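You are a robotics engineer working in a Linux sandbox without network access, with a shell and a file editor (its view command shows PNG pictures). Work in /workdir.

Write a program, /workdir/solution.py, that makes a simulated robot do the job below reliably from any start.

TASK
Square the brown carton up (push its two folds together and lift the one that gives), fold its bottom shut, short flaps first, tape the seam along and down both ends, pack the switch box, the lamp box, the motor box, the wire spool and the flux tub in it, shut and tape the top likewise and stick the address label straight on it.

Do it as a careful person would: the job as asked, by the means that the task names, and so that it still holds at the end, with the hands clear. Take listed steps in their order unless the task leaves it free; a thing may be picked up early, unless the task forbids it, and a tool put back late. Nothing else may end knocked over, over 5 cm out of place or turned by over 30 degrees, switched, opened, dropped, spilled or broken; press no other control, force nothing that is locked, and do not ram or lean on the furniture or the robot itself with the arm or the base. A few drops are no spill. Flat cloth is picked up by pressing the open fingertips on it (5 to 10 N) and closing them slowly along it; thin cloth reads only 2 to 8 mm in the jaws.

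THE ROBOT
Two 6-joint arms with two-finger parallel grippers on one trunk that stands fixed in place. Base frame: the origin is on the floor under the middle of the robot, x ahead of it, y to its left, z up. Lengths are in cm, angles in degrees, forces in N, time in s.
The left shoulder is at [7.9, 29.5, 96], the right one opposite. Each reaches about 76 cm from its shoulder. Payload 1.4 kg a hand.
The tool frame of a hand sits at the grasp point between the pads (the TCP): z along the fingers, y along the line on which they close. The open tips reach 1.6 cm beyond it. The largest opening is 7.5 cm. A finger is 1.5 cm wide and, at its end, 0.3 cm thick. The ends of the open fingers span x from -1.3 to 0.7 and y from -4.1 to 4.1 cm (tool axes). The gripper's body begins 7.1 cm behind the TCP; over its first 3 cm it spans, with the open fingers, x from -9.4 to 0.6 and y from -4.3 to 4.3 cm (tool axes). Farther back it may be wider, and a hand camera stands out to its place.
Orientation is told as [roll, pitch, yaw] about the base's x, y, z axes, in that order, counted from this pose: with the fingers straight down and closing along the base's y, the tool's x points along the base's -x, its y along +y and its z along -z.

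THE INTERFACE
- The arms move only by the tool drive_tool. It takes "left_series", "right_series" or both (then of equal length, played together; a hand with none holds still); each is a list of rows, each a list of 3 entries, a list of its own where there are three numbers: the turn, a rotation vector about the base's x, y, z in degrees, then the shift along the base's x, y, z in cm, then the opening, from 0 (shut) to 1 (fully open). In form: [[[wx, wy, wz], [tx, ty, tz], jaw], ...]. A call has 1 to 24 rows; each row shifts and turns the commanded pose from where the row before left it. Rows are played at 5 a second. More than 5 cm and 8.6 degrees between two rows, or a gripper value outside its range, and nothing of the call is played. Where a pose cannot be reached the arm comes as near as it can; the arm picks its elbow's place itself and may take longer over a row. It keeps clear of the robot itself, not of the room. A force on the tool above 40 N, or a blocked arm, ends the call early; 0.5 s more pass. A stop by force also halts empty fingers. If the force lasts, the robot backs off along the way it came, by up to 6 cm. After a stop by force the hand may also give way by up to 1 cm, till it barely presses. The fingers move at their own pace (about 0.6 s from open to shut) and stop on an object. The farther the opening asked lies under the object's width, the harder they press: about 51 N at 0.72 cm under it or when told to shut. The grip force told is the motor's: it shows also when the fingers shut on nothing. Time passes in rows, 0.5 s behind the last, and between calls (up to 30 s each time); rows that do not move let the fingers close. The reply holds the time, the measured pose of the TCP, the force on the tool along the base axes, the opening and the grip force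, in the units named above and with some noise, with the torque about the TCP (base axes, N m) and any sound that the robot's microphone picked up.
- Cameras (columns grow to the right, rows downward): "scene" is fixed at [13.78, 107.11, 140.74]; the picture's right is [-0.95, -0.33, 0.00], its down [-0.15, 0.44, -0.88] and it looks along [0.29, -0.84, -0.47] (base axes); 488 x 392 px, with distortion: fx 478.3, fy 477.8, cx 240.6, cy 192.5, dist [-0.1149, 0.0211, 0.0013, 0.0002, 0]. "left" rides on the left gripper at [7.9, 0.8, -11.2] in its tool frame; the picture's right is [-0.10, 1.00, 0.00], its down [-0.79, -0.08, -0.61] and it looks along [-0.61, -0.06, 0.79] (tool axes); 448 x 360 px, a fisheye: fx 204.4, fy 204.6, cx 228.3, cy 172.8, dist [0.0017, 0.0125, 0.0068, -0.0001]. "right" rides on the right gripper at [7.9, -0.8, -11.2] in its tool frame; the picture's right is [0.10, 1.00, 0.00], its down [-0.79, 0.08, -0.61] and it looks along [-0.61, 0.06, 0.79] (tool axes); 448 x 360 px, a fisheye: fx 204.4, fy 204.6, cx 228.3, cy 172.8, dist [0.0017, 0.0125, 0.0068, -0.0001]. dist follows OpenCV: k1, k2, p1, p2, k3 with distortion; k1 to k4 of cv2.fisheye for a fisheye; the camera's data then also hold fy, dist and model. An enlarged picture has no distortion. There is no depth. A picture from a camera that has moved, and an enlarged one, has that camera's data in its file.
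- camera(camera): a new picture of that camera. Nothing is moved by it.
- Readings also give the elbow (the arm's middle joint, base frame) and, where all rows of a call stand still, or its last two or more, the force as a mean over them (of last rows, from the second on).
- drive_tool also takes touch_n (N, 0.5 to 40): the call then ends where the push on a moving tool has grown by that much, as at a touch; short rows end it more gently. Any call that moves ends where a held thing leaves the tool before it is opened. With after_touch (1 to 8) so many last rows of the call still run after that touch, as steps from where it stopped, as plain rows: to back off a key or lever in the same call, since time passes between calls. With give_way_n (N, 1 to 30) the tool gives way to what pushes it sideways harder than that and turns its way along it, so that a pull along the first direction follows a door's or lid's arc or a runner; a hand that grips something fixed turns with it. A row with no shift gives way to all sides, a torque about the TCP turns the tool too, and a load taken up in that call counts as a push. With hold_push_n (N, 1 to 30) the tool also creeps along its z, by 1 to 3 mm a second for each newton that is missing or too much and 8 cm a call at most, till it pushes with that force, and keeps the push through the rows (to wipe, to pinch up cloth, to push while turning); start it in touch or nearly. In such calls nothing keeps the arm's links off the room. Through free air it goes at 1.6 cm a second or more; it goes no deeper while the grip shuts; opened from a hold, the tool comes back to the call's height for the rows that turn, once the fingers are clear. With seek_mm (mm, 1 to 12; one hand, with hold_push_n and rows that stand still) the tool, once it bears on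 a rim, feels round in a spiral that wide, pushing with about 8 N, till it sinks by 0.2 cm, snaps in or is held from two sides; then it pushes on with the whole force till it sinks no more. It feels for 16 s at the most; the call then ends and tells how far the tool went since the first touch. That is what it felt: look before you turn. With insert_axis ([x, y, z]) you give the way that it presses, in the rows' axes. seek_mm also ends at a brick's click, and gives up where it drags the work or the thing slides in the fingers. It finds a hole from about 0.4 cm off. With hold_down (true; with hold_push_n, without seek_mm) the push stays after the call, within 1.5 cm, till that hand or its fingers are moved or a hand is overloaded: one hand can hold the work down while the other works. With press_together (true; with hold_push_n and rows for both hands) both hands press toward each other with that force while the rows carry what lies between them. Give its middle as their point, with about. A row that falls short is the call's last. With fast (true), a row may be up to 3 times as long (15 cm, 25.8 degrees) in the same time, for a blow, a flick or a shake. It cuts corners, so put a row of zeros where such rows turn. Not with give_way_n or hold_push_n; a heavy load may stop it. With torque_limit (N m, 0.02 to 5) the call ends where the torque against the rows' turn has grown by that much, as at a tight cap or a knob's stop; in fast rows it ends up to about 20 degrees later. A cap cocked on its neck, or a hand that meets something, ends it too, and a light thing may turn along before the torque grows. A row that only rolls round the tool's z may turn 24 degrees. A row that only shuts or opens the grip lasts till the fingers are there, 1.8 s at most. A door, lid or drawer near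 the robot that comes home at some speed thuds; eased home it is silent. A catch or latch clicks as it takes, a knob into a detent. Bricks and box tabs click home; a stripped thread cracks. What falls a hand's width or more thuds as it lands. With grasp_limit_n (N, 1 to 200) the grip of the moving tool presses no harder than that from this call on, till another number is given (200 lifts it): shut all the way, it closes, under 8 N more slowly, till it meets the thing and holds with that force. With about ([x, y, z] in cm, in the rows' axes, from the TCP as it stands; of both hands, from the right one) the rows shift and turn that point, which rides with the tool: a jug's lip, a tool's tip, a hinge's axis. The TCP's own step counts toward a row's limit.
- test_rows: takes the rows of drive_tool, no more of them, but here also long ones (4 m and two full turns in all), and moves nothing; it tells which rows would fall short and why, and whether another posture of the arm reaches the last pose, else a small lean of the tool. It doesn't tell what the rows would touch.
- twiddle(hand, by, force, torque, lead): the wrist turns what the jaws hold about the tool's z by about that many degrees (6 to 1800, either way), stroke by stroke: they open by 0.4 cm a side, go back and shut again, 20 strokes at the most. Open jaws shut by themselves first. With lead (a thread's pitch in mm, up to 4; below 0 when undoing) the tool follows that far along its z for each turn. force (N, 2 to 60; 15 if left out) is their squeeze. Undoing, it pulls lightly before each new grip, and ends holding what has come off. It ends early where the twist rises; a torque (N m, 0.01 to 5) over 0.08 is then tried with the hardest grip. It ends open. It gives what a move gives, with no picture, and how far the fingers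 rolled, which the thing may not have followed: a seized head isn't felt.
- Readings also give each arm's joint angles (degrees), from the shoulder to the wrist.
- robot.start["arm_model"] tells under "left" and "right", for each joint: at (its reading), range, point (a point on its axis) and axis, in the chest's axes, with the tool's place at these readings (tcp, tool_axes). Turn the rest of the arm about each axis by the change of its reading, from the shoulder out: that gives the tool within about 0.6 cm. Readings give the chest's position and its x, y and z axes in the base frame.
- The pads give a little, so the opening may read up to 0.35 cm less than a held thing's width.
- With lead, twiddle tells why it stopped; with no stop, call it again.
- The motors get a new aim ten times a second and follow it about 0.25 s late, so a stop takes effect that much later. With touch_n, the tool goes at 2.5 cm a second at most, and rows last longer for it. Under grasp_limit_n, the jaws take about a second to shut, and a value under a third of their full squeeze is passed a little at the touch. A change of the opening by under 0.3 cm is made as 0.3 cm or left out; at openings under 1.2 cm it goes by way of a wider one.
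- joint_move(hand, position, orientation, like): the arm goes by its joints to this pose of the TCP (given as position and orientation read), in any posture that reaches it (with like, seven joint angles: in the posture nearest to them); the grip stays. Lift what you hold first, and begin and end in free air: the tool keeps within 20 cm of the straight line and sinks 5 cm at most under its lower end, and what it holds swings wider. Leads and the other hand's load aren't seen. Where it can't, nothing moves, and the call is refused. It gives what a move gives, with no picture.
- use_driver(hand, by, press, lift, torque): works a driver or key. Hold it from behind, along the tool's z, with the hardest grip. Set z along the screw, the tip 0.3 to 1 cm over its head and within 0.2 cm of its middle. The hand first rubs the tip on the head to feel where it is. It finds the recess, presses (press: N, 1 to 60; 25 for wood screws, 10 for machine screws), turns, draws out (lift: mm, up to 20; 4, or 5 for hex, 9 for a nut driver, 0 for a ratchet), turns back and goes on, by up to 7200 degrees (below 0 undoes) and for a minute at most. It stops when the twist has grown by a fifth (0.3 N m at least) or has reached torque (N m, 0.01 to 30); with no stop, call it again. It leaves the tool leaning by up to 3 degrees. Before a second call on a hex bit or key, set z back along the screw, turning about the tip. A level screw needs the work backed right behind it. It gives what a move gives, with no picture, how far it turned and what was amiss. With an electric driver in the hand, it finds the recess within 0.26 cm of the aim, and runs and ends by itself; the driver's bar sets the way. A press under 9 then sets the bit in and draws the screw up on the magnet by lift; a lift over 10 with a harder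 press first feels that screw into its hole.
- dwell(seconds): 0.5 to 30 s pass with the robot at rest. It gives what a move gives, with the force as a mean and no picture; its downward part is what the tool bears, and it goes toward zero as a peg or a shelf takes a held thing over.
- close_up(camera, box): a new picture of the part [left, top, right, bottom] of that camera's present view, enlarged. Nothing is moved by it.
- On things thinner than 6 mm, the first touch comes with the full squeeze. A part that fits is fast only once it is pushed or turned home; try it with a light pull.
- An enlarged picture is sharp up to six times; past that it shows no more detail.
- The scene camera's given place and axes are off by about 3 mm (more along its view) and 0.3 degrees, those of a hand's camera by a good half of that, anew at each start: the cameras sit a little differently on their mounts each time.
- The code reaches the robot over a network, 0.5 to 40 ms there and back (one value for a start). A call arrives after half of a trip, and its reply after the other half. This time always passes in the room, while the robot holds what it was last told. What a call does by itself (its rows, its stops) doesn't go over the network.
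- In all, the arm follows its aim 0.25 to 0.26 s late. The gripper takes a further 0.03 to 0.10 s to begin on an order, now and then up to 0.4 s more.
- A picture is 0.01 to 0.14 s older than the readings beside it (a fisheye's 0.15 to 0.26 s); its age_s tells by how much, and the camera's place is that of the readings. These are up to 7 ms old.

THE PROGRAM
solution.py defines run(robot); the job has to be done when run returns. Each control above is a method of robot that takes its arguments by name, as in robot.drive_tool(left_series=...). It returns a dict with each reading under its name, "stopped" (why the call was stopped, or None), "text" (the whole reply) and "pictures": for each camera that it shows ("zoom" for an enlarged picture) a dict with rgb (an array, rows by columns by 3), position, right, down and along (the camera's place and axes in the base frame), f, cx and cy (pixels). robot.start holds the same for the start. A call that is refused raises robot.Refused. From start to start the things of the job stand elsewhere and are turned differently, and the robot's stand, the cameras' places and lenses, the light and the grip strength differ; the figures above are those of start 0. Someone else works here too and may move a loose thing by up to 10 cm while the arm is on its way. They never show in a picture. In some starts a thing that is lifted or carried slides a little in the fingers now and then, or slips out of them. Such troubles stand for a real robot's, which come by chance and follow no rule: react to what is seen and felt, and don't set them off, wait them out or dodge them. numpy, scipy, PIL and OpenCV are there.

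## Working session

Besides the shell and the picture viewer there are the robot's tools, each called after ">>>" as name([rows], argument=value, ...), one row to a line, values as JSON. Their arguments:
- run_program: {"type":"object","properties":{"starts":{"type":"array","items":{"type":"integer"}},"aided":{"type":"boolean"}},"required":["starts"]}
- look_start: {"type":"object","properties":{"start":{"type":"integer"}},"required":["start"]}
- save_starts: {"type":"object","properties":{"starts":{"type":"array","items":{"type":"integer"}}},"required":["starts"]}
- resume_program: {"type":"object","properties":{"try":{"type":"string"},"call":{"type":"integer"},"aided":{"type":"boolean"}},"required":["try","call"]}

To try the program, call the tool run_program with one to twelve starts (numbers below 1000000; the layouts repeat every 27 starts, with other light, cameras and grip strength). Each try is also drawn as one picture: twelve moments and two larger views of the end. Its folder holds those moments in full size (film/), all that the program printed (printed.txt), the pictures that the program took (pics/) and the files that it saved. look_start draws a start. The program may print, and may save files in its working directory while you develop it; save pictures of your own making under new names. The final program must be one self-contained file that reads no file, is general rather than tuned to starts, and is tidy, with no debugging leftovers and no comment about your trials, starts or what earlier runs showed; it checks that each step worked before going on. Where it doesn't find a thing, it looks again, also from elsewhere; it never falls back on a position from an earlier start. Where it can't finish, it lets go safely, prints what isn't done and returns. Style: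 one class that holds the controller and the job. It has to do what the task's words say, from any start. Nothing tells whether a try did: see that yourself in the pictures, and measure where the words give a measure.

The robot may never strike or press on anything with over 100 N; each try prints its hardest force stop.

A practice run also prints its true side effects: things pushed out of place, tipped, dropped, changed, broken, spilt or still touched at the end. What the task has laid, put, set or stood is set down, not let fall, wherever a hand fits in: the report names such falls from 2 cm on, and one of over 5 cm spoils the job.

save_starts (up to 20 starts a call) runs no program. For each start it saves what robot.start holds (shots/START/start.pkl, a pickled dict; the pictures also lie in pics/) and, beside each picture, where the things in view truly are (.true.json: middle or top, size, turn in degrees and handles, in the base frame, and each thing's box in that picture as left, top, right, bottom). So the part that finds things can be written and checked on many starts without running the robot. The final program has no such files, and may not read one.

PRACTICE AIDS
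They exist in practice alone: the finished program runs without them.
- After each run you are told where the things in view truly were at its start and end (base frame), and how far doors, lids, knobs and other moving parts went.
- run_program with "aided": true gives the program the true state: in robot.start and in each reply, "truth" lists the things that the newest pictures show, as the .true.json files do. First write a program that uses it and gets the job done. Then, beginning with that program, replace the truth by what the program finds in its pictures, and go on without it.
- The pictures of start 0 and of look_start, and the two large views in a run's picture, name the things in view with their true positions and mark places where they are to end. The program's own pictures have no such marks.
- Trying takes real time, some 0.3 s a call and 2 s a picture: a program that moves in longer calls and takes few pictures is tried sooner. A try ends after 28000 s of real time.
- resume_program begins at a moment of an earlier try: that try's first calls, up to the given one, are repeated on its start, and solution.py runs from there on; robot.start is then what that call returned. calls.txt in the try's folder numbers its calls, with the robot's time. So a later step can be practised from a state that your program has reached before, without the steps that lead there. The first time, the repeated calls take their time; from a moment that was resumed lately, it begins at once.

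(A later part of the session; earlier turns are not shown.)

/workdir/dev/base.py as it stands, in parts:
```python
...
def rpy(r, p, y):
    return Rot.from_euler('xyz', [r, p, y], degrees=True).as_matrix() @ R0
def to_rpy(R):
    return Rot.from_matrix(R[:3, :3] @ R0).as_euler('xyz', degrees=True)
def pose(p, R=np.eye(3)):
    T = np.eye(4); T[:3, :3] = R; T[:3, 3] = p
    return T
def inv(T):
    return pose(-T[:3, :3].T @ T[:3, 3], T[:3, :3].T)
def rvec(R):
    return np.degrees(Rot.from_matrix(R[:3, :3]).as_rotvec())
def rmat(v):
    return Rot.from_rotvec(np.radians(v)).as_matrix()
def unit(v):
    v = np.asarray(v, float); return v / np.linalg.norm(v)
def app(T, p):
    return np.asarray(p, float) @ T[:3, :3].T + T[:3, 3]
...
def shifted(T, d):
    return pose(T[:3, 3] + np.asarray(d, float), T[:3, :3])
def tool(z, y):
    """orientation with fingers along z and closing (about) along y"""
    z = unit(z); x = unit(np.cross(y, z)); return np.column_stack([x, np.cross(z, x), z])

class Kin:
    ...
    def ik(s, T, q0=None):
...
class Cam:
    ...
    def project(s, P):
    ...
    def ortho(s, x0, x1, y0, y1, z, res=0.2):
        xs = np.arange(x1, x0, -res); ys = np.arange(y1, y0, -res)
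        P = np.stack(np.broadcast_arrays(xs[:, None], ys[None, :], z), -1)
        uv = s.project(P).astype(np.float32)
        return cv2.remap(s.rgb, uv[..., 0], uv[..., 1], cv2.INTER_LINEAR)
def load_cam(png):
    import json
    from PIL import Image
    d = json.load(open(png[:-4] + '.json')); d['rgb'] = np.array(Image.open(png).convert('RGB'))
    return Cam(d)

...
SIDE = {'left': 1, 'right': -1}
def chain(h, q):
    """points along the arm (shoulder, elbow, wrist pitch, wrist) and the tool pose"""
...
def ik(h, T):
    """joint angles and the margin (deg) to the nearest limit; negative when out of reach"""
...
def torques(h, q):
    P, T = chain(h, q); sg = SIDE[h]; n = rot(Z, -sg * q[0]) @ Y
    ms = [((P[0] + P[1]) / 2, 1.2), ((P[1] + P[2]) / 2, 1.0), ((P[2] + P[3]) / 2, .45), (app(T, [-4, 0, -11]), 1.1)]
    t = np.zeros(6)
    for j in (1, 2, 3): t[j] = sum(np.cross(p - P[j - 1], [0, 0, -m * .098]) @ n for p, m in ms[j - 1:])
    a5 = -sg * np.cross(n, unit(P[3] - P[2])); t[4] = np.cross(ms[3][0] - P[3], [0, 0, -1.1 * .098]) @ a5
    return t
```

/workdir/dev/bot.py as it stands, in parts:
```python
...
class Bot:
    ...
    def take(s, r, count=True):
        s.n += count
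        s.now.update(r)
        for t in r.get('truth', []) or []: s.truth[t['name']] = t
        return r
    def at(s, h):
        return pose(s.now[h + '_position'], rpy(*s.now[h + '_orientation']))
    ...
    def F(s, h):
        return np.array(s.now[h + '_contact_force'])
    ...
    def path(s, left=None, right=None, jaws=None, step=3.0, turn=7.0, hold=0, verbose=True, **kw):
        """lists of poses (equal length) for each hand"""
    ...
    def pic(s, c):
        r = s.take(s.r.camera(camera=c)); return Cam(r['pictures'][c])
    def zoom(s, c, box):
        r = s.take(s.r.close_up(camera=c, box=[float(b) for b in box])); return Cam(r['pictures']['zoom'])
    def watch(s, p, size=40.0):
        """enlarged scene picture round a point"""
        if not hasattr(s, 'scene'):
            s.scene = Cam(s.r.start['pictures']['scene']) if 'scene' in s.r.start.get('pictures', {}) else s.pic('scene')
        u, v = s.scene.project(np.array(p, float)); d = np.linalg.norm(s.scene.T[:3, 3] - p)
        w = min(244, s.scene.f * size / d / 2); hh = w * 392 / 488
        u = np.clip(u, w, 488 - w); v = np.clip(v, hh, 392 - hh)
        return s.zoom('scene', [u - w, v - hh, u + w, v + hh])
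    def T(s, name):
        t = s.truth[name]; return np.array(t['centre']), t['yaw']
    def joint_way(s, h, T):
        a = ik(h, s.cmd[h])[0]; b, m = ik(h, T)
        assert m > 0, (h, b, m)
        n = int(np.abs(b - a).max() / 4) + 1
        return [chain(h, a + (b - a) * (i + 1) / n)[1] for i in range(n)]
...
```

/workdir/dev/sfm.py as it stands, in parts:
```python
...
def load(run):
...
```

View /workdir/m.png

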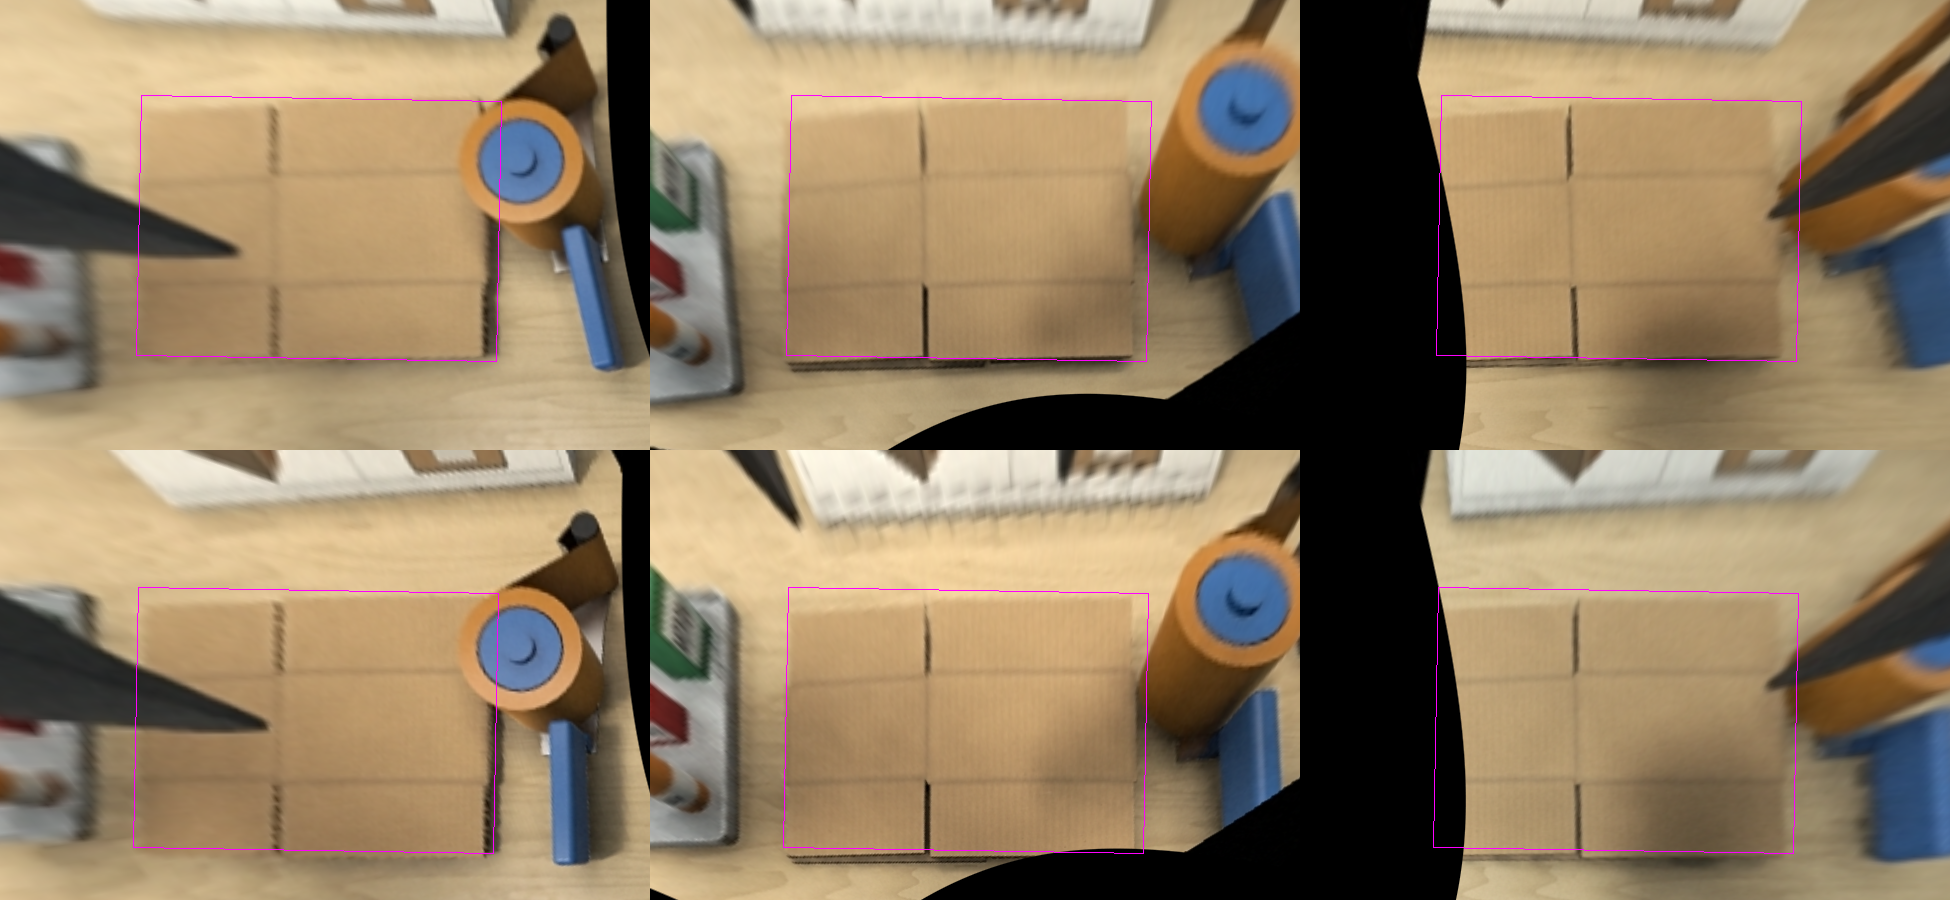

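```bash
cd /workdir; cat > t.py <<'E'
import sys; sys.path.insert(0,'/workdir/dev')
from sfm import *
from PIL import Image
run='runs/007_start1'
log,sc,truth=pickle.load(open(run+'/cal.pkl','rb')); x,Ts=pickle.load(open(run+'/T1.pkl','rb'))
outs=[]
cs=[load_cam('runs/004_start1/pics/003_zoom.png'),Cam(sc)]+[Cam(log[i][4],Ts[i]) for i in (4,7,28,33)]
for c in cs:
        print(c.T[:3,3])
        o=c.ortho(30,75,-25,40,75.2,0.1).copy()
        def px(p): return (int((40-p[1])/0.1),int((75-p[0])/0.1))
        t=truth['brown carton'];T=pose(t['centre'],rot(Z,t['yaw']))
        cv2.polylines(o,[np.array([px(p) for p in app(T,[[-10.5,-13,0],[25.5,-13,0],[25.5,13,0],[-10.5,13,0]])])],True,(255,0,255),1)
        outs.append(o)
Image.fromarray(np.vstack([np.hstack(outs[:3]),np.hstack(outs[3:])])).save('m.png')
E
time python3 t.py
```

```text
[ 38.91  94.18 126.68]
[ 38.91  94.18 126.68]
[ 41.27 -30.96 107.17]
[ 25.07 -12.01 101.95]
[ 37.03  11.95 106.69]
[40.07 58.38 94.43]
real	0m1.734s
user	0m1.603s
sys	0m0.167s
```

View /workdir/m.png

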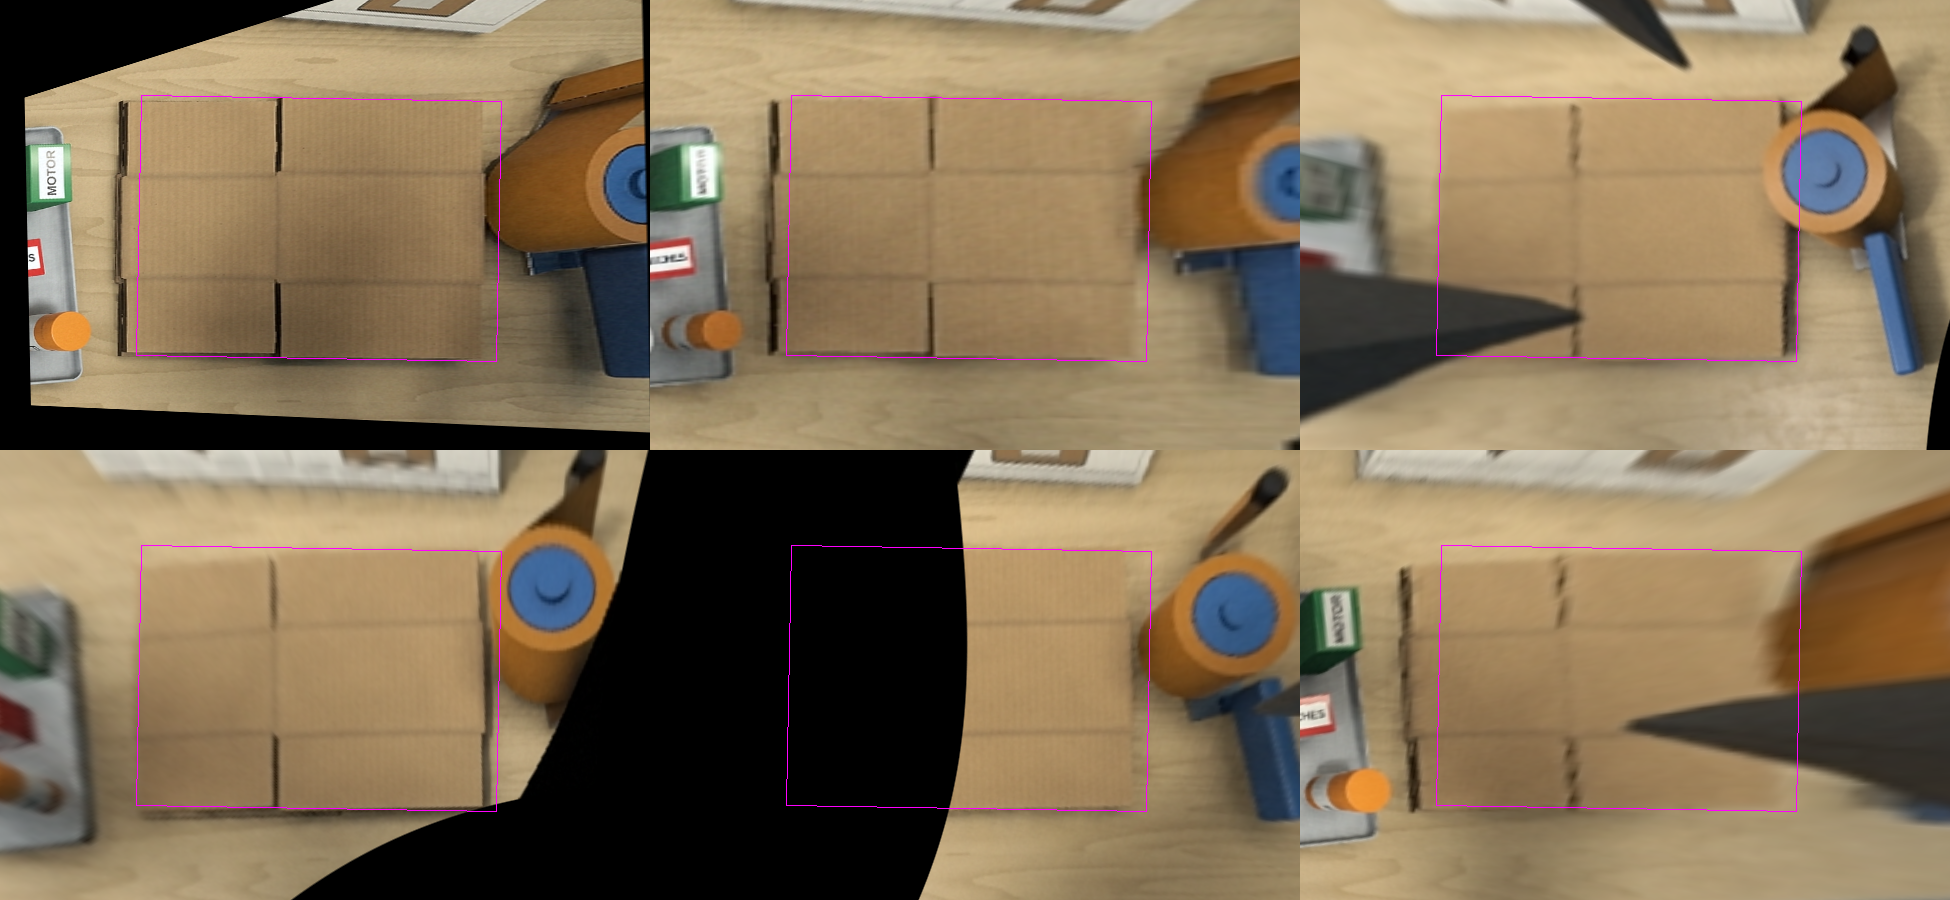

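```bash
cd /workdir; cat > t.py <<'E'
import sys; sys.path.insert(0,'/workdir/dev')
from sfm import *
def blob(c,p,z,rad,lo,hi):
    res=.08;o=c.ortho(p[0]-rad,p[0]+rad,p[1]-rad,p[1]+rad,z,res)
    g=o.min(2); 
    if (o.max(2)<12).mean()>.02: return None
    m=(g>.72*np.percentile(g,97)).astype(np.uint8)
    cs,_=cv2.findContours(m,cv2.RETR_EXTERNAL,cv2.CHAIN_APPROX_NONE)
    for k in cs:
        (u,v),(w,h),a=cv2.minAreaRect(k)
        if lo<w*h*res*res<hi: return np.array([rad-v*res,rad-u*res,w*res,h*res])
for run in ['runs/007_start1','runs/007_start12']:
    log,sc,truth=pickle.load(open(run+'/cal.pkl','rb')); x,Ts=pickle.load(open(run+'/T1.pkl','rb'))
    for name,z,rad,lo,hi in (('address label',81.5,9,44,58),('wire spool',77.2,5,16,25)):
        p=truth[name]['centre']; print(name,p)
        for i,l in enumerate(log):
            c=Cam(l[4],Ts[i])
            if np.linalg.norm(c.T[:3,3]-p)<38:
                r=blob(c,p,z,rad,lo,hi)
                if r is not None: print('  ',i,l[0],c.T[:3,3].round(0),r)
E
time python3 t.py
```

```text
address label [60.3, -36.1, 81.5]
   9 right [ 41. -26. 105.] [1.04 2.02 8.93 5.63]
   10 right [ 35. -22.  96.] [0.92 2.26 8.98 5.63]
   13 right [ 39. -30. 101.] [0.98 2.02 8.97 5.54]
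wire spool [40.8, 43.7, 75.8]
   26 left [ 52.  47. 108.] [-1.08  1.12  4.64  4.72]
address label [57.8, -33.7, 81.5]
   10 right [ 35. -23.  97.] [0.08 1.38 9.01 5.66]
   13 right [ 38. -31. 101.] [0.06 1.37 8.98 5.63]
wire spool [42.0, 44.5, 75.8]
   26 left [ 52.  46. 108.] [3.92 2.58 3.53 4.76]
real	0m0.698s
user	0m0.744s
sys	0m0.115s
```

```bash
cd /workdir; cat > t.py <<'E'
import sys; sys.path.insert(0,'/workdir/dev')
from sfm import *
def blob(c,p,z,rad,lo,hi):
    res=.08;o=c.ortho(p[0]-rad,p[0]+rad,p[1]-rad,p[1]+rad,z,res)
    g=o.min(2); 
    if (o.max(2)<12).mean()>.02: return None
    m=(g>.72*np.percentile(g,97)).astype(np.uint8)
    cs,_=cv2.findContours(m,cv2.RETR_EXTERNAL,cv2.CHAIN_APPROX_NONE)
    for k in cs:
        (u,v),(w,h),a=cv2.minAreaRect(k)
        if lo<w*h*res*res<hi: return np.array([rad-v*res,rad-u*res,w*res,h*res])
for run in ['runs/007_start1','runs/007_start12']:
    log,sc,truth=pickle.load(open(run+'/cal.pkl','rb')); F,M,_,masks=pickle.load(open(run+'/feat.pkl','rb'))
    cams=[Cam(l[4]) for l in log]+[Cam(sc)]
    bi=np.array([F[i][0][k] for i,k,j,l in M]); bj=np.array([F[j][0][l] for i,k,j,l in M])
    def geo(Ts,sel):
        Ts=np.array(Ts); I,J=M[sel,0],M[sel,2]
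        return np.einsum('nij,nj->ni',Ts[I,:3,:3],bi[sel]),np.einsum('nij,nj->ni',Ts[J,:3,:3],bj[sel]),Ts[I,:3,3],Ts[J,:3,3]
    def epi(Ts,sel=slice(None)):
        a,b,p,q=geo(Ts,sel); t=q-p
        na=np.cross(t,b); nb=np.cross(t,a)
        return np.degrees((a*na).sum(1)/np.sqrt((na**2).sum(1)+(nb**2).sum(1)))
    mount=[inv(l[2])@c.T for l,c in zip(log,cams)]
    Q=[ik(l[0],l[2])[0] for l in log]; TQ=[torques(l[0],q) for l,q in zip(log,Q)]
    DIR=[np.sign(Q[i]-Q[i-1]) if i%26 else np.zeros(6) for i in range(len(Q))]
    def model(x):
        Ts=[]
        for i,(l,m) in enumerate(zip(log,mount)):
            k=0 if l[0]=='left' else 6
            o=x[k:k+6]+x[12:18]*TQ[i]+x[18:24]*np.tanh(TQ[i]/.05)+x[24:30]*DIR[i]
            e=x[30+k:36+k]; g=x[48+k:54+k]; B=pose([6,30*SIDE[l[0]],90])
            Ts.append(B@pose(g[:3],rmat(g[3:]))@inv(B)@chain(l[0],Q[i]+o)[1]@m@pose(e[:3],rmat(e[3:])))
        return Ts+[cams[-1].T@pose(x[42:45],rmat(x[45:48]))]
    x=np.r_[pickle.load(open(run+'/T1.pkl','rb'))[0][:48],np.zeros(12)]
    sel=np.abs(epi(model(x)))<1
    def rob(e,s): return np.sign(e)*np.sqrt(np.log1p((e/s)**2))
    w=np.r_[[.5]*12,[1]*6,[3]*12,[6]*12,[5]*6,[2,2,2,2,2,100]*2]
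    x[0]=x[6]=0
    for h,s in (('right',(M[:,0]<26)&(M[:,2]<26)),('left',(M[:,0]>=26)&(M[:,2]>=26)&(M[:,0]<52))):
        y=least_squares(lambda x:np.r_[.2*rob(epi(model(x),sel&s),.15),x*w],x,max_nfev=25).x
        print(h,y.reshape(-1,6)[[int(h=='right'),2,3,4,5+(h=='right'),8+(h=='right')]],np.percentile(np.abs(epi(model(y),s)),[25,50,75]))
        Ts=model(y)
        for name,z,rad,lo,hi in (('address label',81.5,9,44,58),('wire spool',77.2,5,16,25)):
            p=truth[name]['centre']
            for i,l in enumerate(log):
                c=Cam(l[4],Ts[i])
                if l[0]==h and np.linalg.norm(c.T[:3,3]-p)<38:
                    r=blob(c,p,z,rad,lo,hi)
                    if r is not None: print('  ',i,l[0],c.T[:3,3].round(0),r)
E
time python3 t.py
```

```text
right [[ 0.   -0.17 -0.31 -2.84 -1.21  1.59]
 [ 0.    0.03 -0.04  0.37  0.05  0.  ]
 [ 0.   -0.   -0.01  0.05  0.12 -0.  ]
 [-0.12  0.02 -0.01  0.01 -0.02 -0.02]
 [ 0.08 -0.01 -0.04 -0.13 -0.07 -0.06]
 [ 0.    0.    0.    0.   -0.    0.  ]] [0.05 0.12 0.32]
   9 right [ 41. -27. 105.] [1.25 0.55 9.09 5.66]
   10 right [ 35. -23.  96.] [1.28 0.68 9.21 5.71]
   13 right [ 39. -31. 101.] [1.26 0.55 9.15 5.55]
left [[ 0.    0.6   0.44  0.51  0.99  0.31]
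 [-0.    0.03 -0.1   0.31  0.25  0.  ]
 [ 0.    0.02  0.01  0.18  0.08  0.  ]
 [-0.08  0.    0.02  0.01 -0.01 -0.  ]
 [-0.1   0.09  0.01 -0.24 -0.04 -0.01]
 [ 0.    0.    0.   -0.    0.    0.  ]] [0.05 0.12 0.41]
   26 left [ 53.  46. 107.] [-0.54  0.38  4.68  4.65]
right [[-0.    0.13 -0.4  -1.01 -1.57  0.79]
 [-0.    0.04  0.03  0.32 -0.01  0.  ]
 [ 0.    0.   -0.01  0.07  0.15  0.  ]
 [-0.11  0.01  0.01  0.02 -0.01 -0.01]
 [ 0.09 -0.    0.01 -0.03 -0.08 -0.08]
 [ 0.    0.    0.   -0.    0.    0.  ]] [0.05 0.12 0.41]
   10 right [ 35. -23.  96.] [-0.13  0.85  8.92  5.64]
   13 right [ 38. -31. 101.] [-0.09  0.8   8.88  5.6 ]
left [[ 0.    0.23  0.12  1.31  1.65 -0.71]
 [ 0.    0.04 -0.02  0.26  0.38  0.  ]
 [ 0.    0.01  0.    0.13  0.08 -0.  ]
 [-0.12 -0.01 -0.02 -0.05 -0.02 -0.02]
 [ 0.24 -0.05 -0.11 -0.04  0.21  0.11]
 [ 0.   -0.    0.   -0.   -0.    0.  ]] [0.05 0.13 0.42]
real	0m29.554s
user	0m35.486s
sys	0m0.283s
```

```bash
cd /workdir; python3 - <<'E'
s=open('t.py').read()
s=s[:s.index("    x[0]=x[6]=0")]+'''
    def tri(Ts,sel=slice(None)):
        a,b,p,q=geo(Ts,sel); n=np.cross(a,b); s=(np.cross(q-p,b)*n).sum(1)/(n*n).sum(1)
        return p+a*s[:,None],np.linalg.norm(n,axis=1)
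    Ts=model(x); obs=[]
    for name,z,rad,lo,hi in (('address label',81.5,9,44,58),('wire spool',77.2,5.5,17,25)):
        p=np.array(truth[name]['centre']); p[2]=z
        for i,l in enumerate(log):
            c=Cam(l[4],Ts[i])
            if np.linalg.norm(c.T[:3,3]-p)<48:
                r=blob(c,p,z,rad,lo,hi)
                if r is not None and np.abs(r[:2]).max()<2.5: obs.append((i,unit(app(inv(c.T),p+[r[0],r[1],0])),p))
    print([o[0] for o in obs])
    def anch(Ts): return np.degrees(np.concatenate([unit(app(inv(Ts[i]),p))-b for i,b,p in obs]))
    P,par=tri(model(x)); good=(np.abs(epi(model(x)))<.3)&(par>.3)
    tb=good&(np.abs(P[:,2]-74)<.8)&(P[:,0]>31)&(P[:,0]<34.5+4*(run[-2:]=='t1'))&(P[:,1]<28)|good&(np.abs(P[:,2]-74)<.8)&(P[:,0]>31)&(P[:,0]<50)&(P[:,1]<-28)
    w[48:]=100
    def f(x):
        Ts=model(x); return np.r_[.2*rob(epi(Ts,sel),.15),.3*rob(tri(Ts,tb)[0][:,2]-74,.15),anch(Ts)*4,x*w]
    x=least_squares(f,x,max_nfev=25).x
    print(x.reshape(-1,6)[:8],np.percentile(np.abs(epi(model(x))),[25,50,75]),anch(model(x)))
    pickle.dump((x,model(x)),open(run+'/T2.pkl','wb'))
'''
open('t2.py','w').write(s)
E
python3 t2.py
```

```text
[6, 9, 10, 13, 14, 22, 0, 26]
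[[-0.15  0.64  0.35  0.73  1.11  0.49]
 [ 0.43 -0.56  1.02 -2.29 -1.05  1.65]
 [-0.    0.04 -0.22  0.5  -0.71  0.  ]
 [ 0.    0.    0.04  0.03  0.18 -0.  ]
 [-0.05  0.05  0.   -0.01  0.03 -0.02]
 [ 0.    0.25 -0.02 -0.06 -0.06 -0.06]
 [ 0.   -0.29 -0.23 -0.41 -0.04 -0.02]
 [ 0.1  -0.04 -0.01  0.15  0.07 -0.17]] [0.09 0.2  0.47] [-1.19  0.12 -0.12 -1.15 -0.58 -0.18 -1.31 -0.76 -0.47 -0.98 -0.78 -0.52 -0.91  0.04 -0.61 -0.36 -0.52 -0.38  0.04 -0.11 -0.07  0.64  0.22  0.63]
[6, 10, 13, 14, 22, 0]
[[-0.07  0.38 -0.19  1.46  1.72 -0.67]
 [ 0.06 -0.08 -0.13 -0.44 -1.5   0.77]
 [ 0.    0.03 -0.06  0.32 -0.14 -0.  ]
 [-0.    0.01 -0.01  0.08  0.13  0.  ]
 [-0.09  0.03 -0.   -0.03  0.02 -0.04]
 [ 0.3   0.01 -0.12  0.03  0.18  0.07]
 [ 0.01 -0.14 -0.11 -0.21 -0.04 -0.02]
 [ 0.16  0.14  0.02 -0.23  0.26 -0.18]] [0.07 0.16 0.46] [-0.91  0.26 -0.07 -1.01 -0.41 -0.24 -1.14 -0.35 -0.41 -0.74  0.06 -0.44 -0.49 -0.37 -0.41 -0.25  0.18  0.22]
```

```bash
cd /workdir; sed -i 's/    w\[48:\]=100/    w[48:]=[.5,.5,.5,1,1,100]*2/; s/x.reshape(-1,6)\[:8\]/x.reshape(-1,6)/' t2.py; python3 t2.py
```

```text
[6, 9, 10, 13, 14, 22, 0, 26]
[[ 0.36  0.35  0.39  0.57  1.01  0.34]
 [-0.27 -0.26 -0.15 -2.88 -1.18  1.6 ]
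 [ 0.    0.04 -0.05  0.34  0.29 -0.  ]
 [ 0.    0.    0.01  0.08  0.09  0.  ]
 [-0.1   0.01  0.01  0.   -0.02 -0.01]
 [-0.08  0.06  0.04 -0.29 -0.04 -0.01]
 [ 0.08 -0.03 -0.03 -0.16 -0.07 -0.06]
 [ 0.05 -0.11 -0.    0.17  0.14 -0.01]
 [ 0.44 -0.15 -0.1  -0.03 -0.68 -0.  ]
 [-1.33 -0.2   0.2  -0.28  0.03 -0.  ]] [0.05 0.12 0.38] [-0.03  0.02 -0.01  0.06  0.03  0.01 -0.13 -0.08 -0.05  0.03  0.01  0.01 -0.03 -0.05 -0.03  0.01  0.01  0.01  0.03 -0.09 -0.06  0.04 -0.08 -0.  ]
[6, 10, 13, 14, 22, 0]
[[ 0.58  0.06  0.11  1.19  1.66 -0.71]
 [-0.38  0.09 -0.32 -1.06 -1.56  0.81]
 [ 0.    0.05  0.03  0.27  0.34 -0.  ]
 [ 0.    0.   -0.01  0.1   0.11  0.  ]
 [-0.11  0.    0.   -0.01 -0.01 -0.01]
 [ 0.25 -0.05 -0.09 -0.06  0.22  0.1 ]
 [ 0.09 -0.03  0.03 -0.06 -0.09 -0.09]
 [ 0.12  0.04  0.03 -0.09  0.25 -0.09]
 [ 0.65 -0.09 -0.21  0.1  -0.72 -0.  ]
 [-0.49 -0.32  0.01  0.07 -0.54 -0.  ]] [0.05 0.13 0.44] [-0.05  0.   -0.    0.08 -0.07 -0.02 -0.13  0.02 -0.03  0.03  0.03  0.03  0.02  0.    0.01  0.09 -0.06 -0.08]
```

```bash
cd /workdir; cat > dev/tbot.py <<'E'
from bot import *
import os, time
class Err:
    """true pose <-> read pose"""
    def __init__(s, h, x):
        k = 0 if h == 'left' else 6; s.h = h
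        s.off = x[k:k + 6]; s.comp = np.array([0, .045, 0, .3, .3, 0]); s.off = s.off + np.array([0, 0, 5.4 * x[14], 0, 0, 0]); s.play = np.array([0, 0, 0, .09, .1, 0])
        g = x[48 + k:54 + k]; B = pose([6, 30 * SIDE[h], 90]); s.B = B @ pose(g[:3], rmat(g[3:])) @ inv(B)
        e = x[30 + k:36 + k]; s.mount = pose(e[:3], rmat(e[3:]))
    def d(s, q):
        t = torques(s.h, q); return s.off + s.comp * t + s.play * np.tanh(t / .05)
    def true(s, T):
        q = ik(s.h, T)[0]; return s.B @ chain(s.h, q + s.d(q))[1] @ inv(chain(s.h, q)[1]) @ T
    def read(s, T):
        U = inv(s.B) @ T; q = ik(s.h, U)[0]; return chain(s.h, q - s.d(q))[1] @ inv(chain(s.h, q)[1]) @ U
def variant():
    for k in range(99):
        try:
            os.close(os.open('/workdir/lock/%d' % k, os.O_CREAT | os.O_EXCL)); print('variant', k); return k
        except FileExistsError: pass
class TBot(Bot):
    def __init__(s, robot, start=1):
        Bot.__init__(s, robot)
        x = pickle.load(open('/workdir/runs/007_start%d/T2.pkl' % start, 'rb'))[0]
        s.err = {h: Err(h, x) for h in H}; s.log = []
    def tat(s, h): return s.err[h].true(s.at(h))
    def tcmd(s, h): return s.err[h].true(s.cmd[h])
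    def show(s, tag='', hands=H):
        for h in hands:
            A = s.tat(h); C = s.tcmd(h)
            print('#%d t%.0f' % (s.n, s.now['time_s']), tag, h[0], A[:3, 3].round(1), to_rpy(A).round(0), 'e', (A[:3, 3] - C[:3, 3]).round(1), rvec(A[:3, :3] @ C[:3, :3].T).round(0), 'F', s.F(h), 'w', s.now[h + '_width'], s.now['stopped'] or '')
    def mv(s, left=None, right=None, **kw):
        w = {h: [s.err[h].read(T) for T in (v if isinstance(v, list) else [v])] for h, v in (('left', left), ('right', right)) if v is not None}
        for h in w:
            for T in w[h]:
                q, m = ik(h, T)
                if m < 0: print('UNREACHABLE', h, T[:3, 3], to_rpy(T), q.round(0), round(m, 1)); break
        return s.path(**w, **kw)
    def sw(s, left=None, right=None, **kw):
        w = {h: s.joint_way(h, s.err[h].read(v)) for h, v in (('left', left), ('right', right)) if v is not None}
        return s.path(**w, step=4.5, turn=8, **kw)
    def rel(s, h, d, **kw): return s.mv(**{h: shifted(s.tcmd(h), d)}, **kw)
    def cam(s, h, box=None):
        c = s.pic(h) if box is None else s.zoom(h, box)
        c.T = s.tat(h) @ inv(s.at(h)) @ c.T @ s.err[h].mount
        s.log.append((h, c, s.tat(h), dict(s.truth))); return c
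    def see(s, p, size=45):
        c = s.watch(np.array(p, float), size); s.log.append(('scene', c, {h: s.tat(h) for h in H}, dict(s.truth))); return c
    def save(s): pickle.dump(s.log, open('log.pkl', 'wb'))
    def carton(s):
        t = {k: v for k, v in ((t['name'], t) for t in s.now.get('truth', []))}
        c = t.get('brown carton', {})
        print('   carton', c.get('centre'), c.get('yaw'), c.get('tilt'), ' '.join('%s=%.0f' % (''.join(w[0] for w in k.split()[2:]), v['now']) for k, v in sorted(t.items()) if 'now' in v))
def tip(p, R, off=(-0.3, 0, 1.6)):
    return pose(np.asarray(p, float) - R @ np.asarray(off, float), R)
E
mkdir -p lock; rm -f lock/*
cat > solution.py <<'E'
import sys; sys.path.insert(0,'/workdir/dev')
from tbot import *
def run(robot):
    b=TBot(robot); v=variant()
    if v==0:
        b.sw(right=pose([25,-45,100],rpy(0,0,-20)))
        p=np.array([38,45,100.]); d=unit(p-b.see(p).T[:3,3])
        zt=unit(-Z-d*(d@-Z))
        for jaw in (1,0):
            for y in (d,np.cross(d,zt),-np.cross(d,zt))[:2+(jaw==0)]:
                R=tool(zt,y if abs(y@d)<.5 else -d)
                if ik('left',pose(p,R))[1]<0: print('skip'); continue
                b.sw(left=pose(p,R),jaws={'left':jaw},hold=3); b.see(app(b.tat('left'),[-1,0,-9]),34)
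        b.cam('left')
    else:
        x=50
        RL=rpy(-25,-10,0); RR=rpy(35,-15,10)
        b.sw(left=tip([x,28.5,85],RL),right=tip([48,-12,86],RR),jaws={'left':0,'right':0})
        b.mv(left=tip([x,27.5,76],RL),right=tip([48,-12,76],RR))
        b.mv(left=tip([x,27.5,73],RL),touch_n=4,step=.4); b.mv(right=tip([48,-12,73],RR),touch_n=4,step=.4)
        b.see([50,8,76],50)
        b.mv(left=tip([x,26.3,74.1],RL),right=tip([48,-10.2,74.2],RR),step=.5); b.carton()
        for th in (8,15,25,40,60,90,120)[:7]:
            t=np.radians(th); RL=rpy(-25-max(0,th-60)*.6,-10,0); RR=rpy(35+th*.1,-15-th*.15,10)
            b.mv(left=tip([x,26.3,74.1],RL),right=tip([48+min(th,40)/20,5.1-14.7*np.cos(t)-.3*np.sin(t),74.2+14.2*np.sin(t)],RR),step=.7); b.carton()
            if th in (15,60,120): b.see([50,8,80],50)
        b.rel('right',[0,-6,6],step=1); b.carton(); b.rel('right',[0,-12,0]);b.carton()
        b.take(robot.dwell(seconds=5)); b.see([50,8,80],50);b.carton()
    b.save()
E
```

```text
(no output)
```

>>> run_program(starts=[1,1], aided=true)

```text
start 1: the program ran to its end; ended at 36 s after 17 calls; force stops 0; side effects: none; picture: runs/008_start1/film.png
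truly, at the start (base frame, cm): brown carton middle [52.3, 15.6, 74.2], turned -91.0 degrees; switch box middle [48.6, 40.3, 75.6], turned -82.0 degrees; brown carton inside top [47.3, 15.6, 81.8], turned -91.0 degrees; lamp box middle [56.7, 44.7, 75.7], turned 7.0 degrees; motor box middle [56.8, 37.1, 76.1], turned 2.0 degrees; wire spool middle [40.8, 43.7, 75.8], turned 95.0 degrees; flux tub middle [41.6, 35.7, 76.3], turned -85.0 degrees; address label middle [60.3, -36.1, 81.5], turned -87.0 degrees; brown carton back bottom flap middle [42.8, 0.7, 75.1], turned to 0.0 degrees (shut 90.0, open 0.0); brown carton front bottom flap middle [42.9, 15.7, 74.2], turned to 0.0 degrees (shut 90.0, open 0.0); brown carton left bottom flap middle [43.3, 18.7, 74.8], turned to 0.0 degrees (shut 90.0, open 0.0); brown carton back wall middle [52.1, 0.6, 75.1], turned to 178.0 degrees (shut 90.0, open 0.0); brown carton left wall middle [52.3, 18.6, 74.8], turned to 2.0 degrees (shut 90.0, open 0.0); order tray middle [49.1, 40.3, 74.6], turned -85.0 degrees; blue tape gun middle [51.7, -18.1, 76.9], turned 11.0 degrees; brown carton back top flap middle [61.5, 0.5, 75.1], turned to 0.0 degrees (shut 90.0, open 0.0)
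truly, at the end (base frame, cm): brown carton middle [52.3, 15.6, 74.2], turned -91.0 degrees; switch box middle [48.6, 40.3, 75.6], turned -82.0 degrees; brown carton inside top [47.3, 15.6, 81.8], turned -91.0 degrees; lamp box middle [56.7, 44.7, 75.7], turned 7.0 degrees; motor box middle [56.8, 37.1, 76.1], turned 2.0 degrees; wire spool middle [40.8, 43.7, 75.8], turned 95.0 degrees; flux tub middle [41.6, 35.7, 76.3], turned -85.0 degrees; address label middle [60.3, -36.1, 81.5], turned -87.0 degrees; order tray middle [49.1, 40.3, 74.6], turned -85.0 degrees; brown carton left bottom flap middle [43.3, 18.7, 74.8], turned to 0.0 degrees (shut 90.0, open 0.0); brown carton left wall middle [52.3, 18.6, 74.8], turned to 2.0 degrees (shut 90.0, open 0.0); brown carton front bottom flap middle [42.9, 15.7, 74.2], turned to 0.0 degrees (shut 90.0, open 0.0); orange t-shirt middle [63.9, 64.7, 77.1], its own corners (two of the hem, then the upper outer ends) [[67.1, 65.8, 74.9], [64.5, 66.5, 74.1], [58.1, 73.3, 74.1], [66.6, 54.7, 74.2]], the middle of its top edge [59.5, 63.0, 74.2], 21% lying open; brown carton left top flap middle [61.3, 18.5, 74.8], turned to 0.0 degrees (shut 90.0, open 0.0)
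truly, parts that move: brown carton back bottom flap turns from 90 (shut) to 0 (open) degrees: 0 at the start, 0 to 0 on the way, 0 at the end; brown carton front bottom flap turns from 90 (shut) to 0 (open) degrees: 0 at the start, 0 to 0 on the way, 0 at the end; brown carton left bottom flap turns from 90 (shut) to 0 (open) degrees: 0 at the start, 0 to 0 on the way, 0 at the end; brown carton back wall turns from 90 (shut) to 0 (open) degrees: 178 at the start, 178 to 178 on the way, 178 at the end; brown carton left wall turns from 90 (shut) to 0 (open) degrees: 2 at the start, 2 to 2 on the way, 2 at the end; brown carton back top flap turns from 90 (shut) to 0 (open) degrees: 0 at the start, 0 to 0 on the way, 0 at the end; brown carton left top flap turns from 90 (shut) to 0 (open) degrees: 0 at the start, 0 to 0 on the way, 0 at the end
variant 0
#1 t5  r [ 25.2 -44.9  99.8] [  0.  -0. -20.] e [ 0.1  0.1 -0.2] [-0. -0. -0.] F [-0.2  1.6 -0.9] w 7.49 
#3 t7  l [ 38.   44.9 100. ] [28. -0. -1.] e [ 0.  -0.1  0. ] [-0. -0. -0.] F [-0.9  0.2 -0.1] w 7.49 
#6 t14  l [38.1 45.2 99.9] [ -0.  28. -91.] e [ 0.1  0.2 -0.1] [-0.  0.  0.] F [ 1.  -0.1  0.6] w 7.49 
#9 t20  l [ 38.   44.9 100.1] [29.  0. -1.] e [ 0.  -0.1  0. ] [ 0.  0. -0.] F [-1.3 -0.5 -0.1] w 0.0 
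#12 t26  l [37.9 45.1 99.9] [ -0.  29. -91.] e [-0.1  0.1 -0.1] [0. 0. 0.] F [0.  0.3 0.2] w 0.0 
#15 t36  l [ 37.9  45.  100. ] [  0. -28.  89.] e [-0.1 -0.  -0. ] [-0.  0. -0.] F [-0.8 -0.5 -0.2] w 0.0
```

>>> run_program(starts=[1], aided=true)

```text
start 1: the program ran to its end; ended at 31 s after 20 calls; force stops 0; side effects: parcel motor is still touched; picture: runs/009_start1/film.png
truly, at the start (base frame, cm): brown carton middle [52.3, 15.6, 74.2], turned -91.0 degrees; switch box middle [48.6, 40.3, 75.6], turned -82.0 degrees; brown carton inside top [47.3, 15.6, 81.8], turned -91.0 degrees; lamp box middle [56.7, 44.7, 75.7], turned 7.0 degrees; motor box middle [56.8, 37.1, 76.1], turned 2.0 degrees; wire spool middle [40.8, 43.7, 75.8], turned 95.0 degrees; flux tub middle [41.6, 35.7, 76.3], turned -85.0 degrees; address label middle [60.3, -36.1, 81.5], turned -87.0 degrees; brown carton back bottom flap middle [42.8, 0.7, 75.1], turned to 0.0 degrees (shut 90.0, open 0.0); brown carton front bottom flap middle [42.9, 15.7, 74.2], turned to 0.0 degrees (shut 90.0, open 0.0); brown carton left bottom flap middle [43.3, 18.7, 74.8], turned to 0.0 degrees (shut 90.0, open 0.0); brown carton back wall middle [52.1, 0.6, 75.1], turned to 178.0 degrees (shut 90.0, open 0.0); brown carton left wall middle [52.3, 18.6, 74.8], turned to 2.0 degrees (shut 90.0, open 0.0); order tray middle [49.1, 40.3, 74.6], turned -85.0 degrees; blue tape gun middle [51.7, -18.1, 76.9], turned 11.0 degrees; brown carton back top flap middle [61.5, 0.5, 75.1], turned to 0.0 degrees (shut 90.0, open 0.0)
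truly, at the end (base frame, cm): brown carton middle [52.2, 15.5, 74.2], turned -90.0 degrees; switch box middle [48.6, 40.3, 75.6], turned -82.0 degrees; brown carton inside top [47.3, 15.5, 81.8], turned -90.0 degrees; lamp box middle [56.7, 44.7, 75.7], turned 7.0 degrees; motor box middle [57.0, 37.2, 76.1], turned 2.0 degrees; wire spool middle [40.8, 43.7, 75.8], turned 95.0 degrees; flux tub middle [41.6, 35.7, 76.3], turned -85.0 degrees; address label middle [60.3, -36.1, 81.5], turned -87.0 degrees; brown carton left wall middle [52.2, 18.5, 74.8], turned to 2.0 degrees (shut 90.0, open 0.0); brown carton left bottom flap middle [43.3, 18.6, 74.8], turned to 0.0 degrees (shut 90.0, open 0.0); order tray middle [49.1, 40.3, 74.6], turned -85.0 degrees; brown carton front bottom flap middle [42.9, 15.5, 74.2], turned to 0.0 degrees (shut 90.0, open 0.0); brown carton left top flap middle [61.2, 18.5, 74.8], turned to 0.0 degrees (shut 90.0, open 0.0); brown carton right wall middle [52.2, -2.5, 74.4], turned to 2.0 degrees (shut 90.0, open 0.0); blue tape gun middle [51.9, -18.0, 76.9], turned 9.0 degrees; brown carton back wall middle [52.2, 0.5, 75.1], turned to 178.0 degrees (shut 90.0, open 0.0)
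truly, parts that move: brown carton back bottom flap turns from 90 (shut) to 0 (open) degrees: 0 at the start, 0 to 0 on the way, 0 at the end; brown carton front bottom flap turns from 90 (shut) to 0 (open) degrees: 0 at the start, 0 to 0 on the way, 0 at the end; brown carton left bottom flap turns from 90 (shut) to 0 (open) degrees: 0 at the start, 0 to 0 on the way, 0 at the end; brown carton back wall turns from 90 (shut) to 0 (open) degrees: 178 at the start, 178 to 178 on the way, 178 at the end; brown carton left wall turns from 90 (shut) to 0 (open) degrees: 2 at the start, 2 to 2 on the way, 2 at the end; brown carton back top flap turns from 90 (shut) to 0 (open) degrees: 0 at the start, 0 to 0 on the way, 0 at the end; brown carton left top flap turns from 90 (shut) to 0 (open) degrees: 0 at the start, 0 to 0 on the way, 0 at the end; brown carton front top flap turns from 90 (shut) to 0 (open) degrees: 0 at the start, 0 to 0 on the way, 0 at the end
4] w 0.0 
   carton [52.3, 15.6, 74.2] -91.0 0 bbf=0 bw=178 fbf=0 lbf=0 ltf=0 lw=2
#7 t10  l [49.6 26.9 75.6] [-25. -10.   0.] e [ 0.1 -0.1  0.2] [-0. -0.  0.] F [-2.   0.3  0.7] w 0.0 
#7 t10  r [ 47.8 -10.7  77. ] [ 36. -16.  10.] e [-0.2 -0.2 -0.4] [ 0.  0. -0.] F [-5.6 -0.5  0.4] w 0.0 
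   carton [52.3, 15.6, 74.2] -91.0 0 bbf=0 bw=178 fbf=0 lbf=0 ltf=0 lw=2
#8 t11  l [49.6 26.9 75.6] [-25. -10.   0.] e [ 0.1 -0.1  0.2] [-0. -0.  0.] F [-0.7  0.1  0.7] w 0.0 
#8 t11  r [ 48.3 -10.5  78.6] [ 36. -17.  10.] e [ 0.  -0.3 -0.5] [-0.  0. -0.] F [ 7.5  1.2 -2.1] w 0.0 
   carton [52.3, 15.6, 74.2] -91.0 0 bbf=0 bw=178 fbf=0 lbf=0 ltf=0 lw=2
#10 t12  l [49.6 26.9 75.6] [-25. -10.   0.] e [ 0.1 -0.1  0.2] [-0. -0.  0.] F [-1.1 -1.   0.5] w 0.0 
#10 t12  r [48.8 -9.7 80.8] [ 37. -19.  10.] e [ 0.  -0.2 -0.5] [-1. -0. -0.] F [ 0.6 -1.1 -0.5] w 0.0 
   carton [52.3, 15.6, 74.2] -91.0 0 bbf=0 bw=178 fbf=0 lbf=0 ltf=0 lw=2
#11 t14  l [49.5 26.9 75.6] [-25. -10.   0.] e [ 0.1 -0.1  0.2] [-0. -0.  0.] F [0.  0.4 0.5] w 0.0 
#11 t14  r [49.4 -7.7 83.8] [ 39. -21.  10.] e [-0.  -0.2 -0.6] [-0.  0. -0.] F [-0.2 -0.3 -1.4] w 0.0 
   carton [52.3, 15.6, 74.2] -91.0 0 bbf=0 bw=178 fbf=0 lbf=0 ltf=0 lw=2
#12 t16  l [49.5 26.9 75.6] [-25. -10.   0.] e [ 0.1 -0.1  0.1] [-0. -0.  0.] F [-1.3  0.9  0.7] w 0.0 
#12 t16  r [49.6 -3.9 87. ] [ 41. -24.  10.] e [ 0.1 -0.2 -0.5] [-0.  0. -0.] F [ 7.3  1.3 -0.8] w 0.0 
   carton [52.3, 15.6, 74.2] -91.0 0 bbf=0 bw=178 fbf=0 ftf=0 lbf=0 ltf=0 lw=2
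#14 t19  l [49.5 27.5 75.2] [-42. -10.  -0.] e [-0.   0.1  0. ] [ 1. -0.  0.] F [-2.7 -1.   1.7] w 0.0 
#14 t19  r [49.5  3.3 89.4] [ 44. -29.  10.] e [ 0.1 -0.3  0.1] [-0. -0. -0.] F [-4.4 -1.4  0. ] w 0.0 
   carton [52.3, 15.5, 74.2] -90.0 0 bbf=0 bw=178 fbf=0 ftf=0 lbf=0 ltf=0 lw=2
#15 t21  l [49.6 27.2 76.6] [-62.  -9.   0.] e [ 0.1 -0.5  1.8] [-1.  1.  0.] F [-6.2 -2.7  4.8] w 0.0 
#15 t21  r [49.4 10.7 87.2] [ 47. -33.  10.] e [ 0.  -0.2 -0. ] [-0.  0.  0.] F [-2.2 -0.9  0.9] w 0.0 
   carton [52.2, 15.5, 74.2] -90.0 0 bbf=0 bw=178 fbf=0 ftf=0 lbf=0 ltf=0 lw=2
#17 t24  r [49.4  4.9 92.7] [ 46. -33.  10.] e [ 0.1  0.  -0.5] [-1.  0. -0.] F [-6.1 -2.8 -1.1] w 0.0 
   carton [52.2, 15.5, 74.2] -90.0 0 bbf=0 bw=178 fbf=0 ftf=0 lbf=0 ltf=0 lw=2
#18 t25  r [49.5 -7.3 93. ] [ 46. -33.  10.] e [ 0.1 -0.2 -0.2] [-1. -0. -0.] F [ 0.8  0.1 -1.6] w 0.0 
   carton [52.2, 15.5, 74.2] -90.0 0 bw=178 fbf=0 ftf=0 lbf=0 ltf=0 lw=2
   carton [52.2, 15.5, 74.2] -90.0 0 bw=178 fbf=0 ftf=0 lbf=0 ltf=0 lw=2
```

```bash
cd /workdir; cat > t.py <<'E'
import sys; sys.path.insert(0,'/workdir/dev')
from tbot import *
from PIL import Image
log=pickle.load(open('runs/008_start1/log.pkl','rb')); outs=[]
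for h,c,T,tr in log[:5]:
    T=T['left']; d=T[:3,:3].T@c.T[:3,2]; ax=0 if abs(d[1])>abs(d[0]) else 1
    res=.06; u=np.arange(-14,14,res); w=np.arange(-27,4,res)
    P=np.zeros((len(w),len(u),3)); P[...,ax]=u[None]; P[...,2]=w[:,None]
    if ax==1: P[...,0]=-1
    uv=c.project(app(T,P)).astype(np.float32); o=cv2.remap(c.rgb,uv[...,0],uv[...,1],cv2.INTER_LINEAR)
    o=(255*(o/255.)**.6).astype(np.uint8)
    for a in range(-14,15,2):
        for b in range(-26,5,2): cv2.circle(o,(int((a+14)/res),int((b+27)/res)),2 if a%10==0 or b%10==0 else 1,(255,0,0) if a*b else (0,255,0),-1)
    outs.append(o)
Image.fromarray(np.hstack([outs[i] for i in (0,1,2,4)])).save('m.png')
E
python3 t.py
```

```text
(no output)
```

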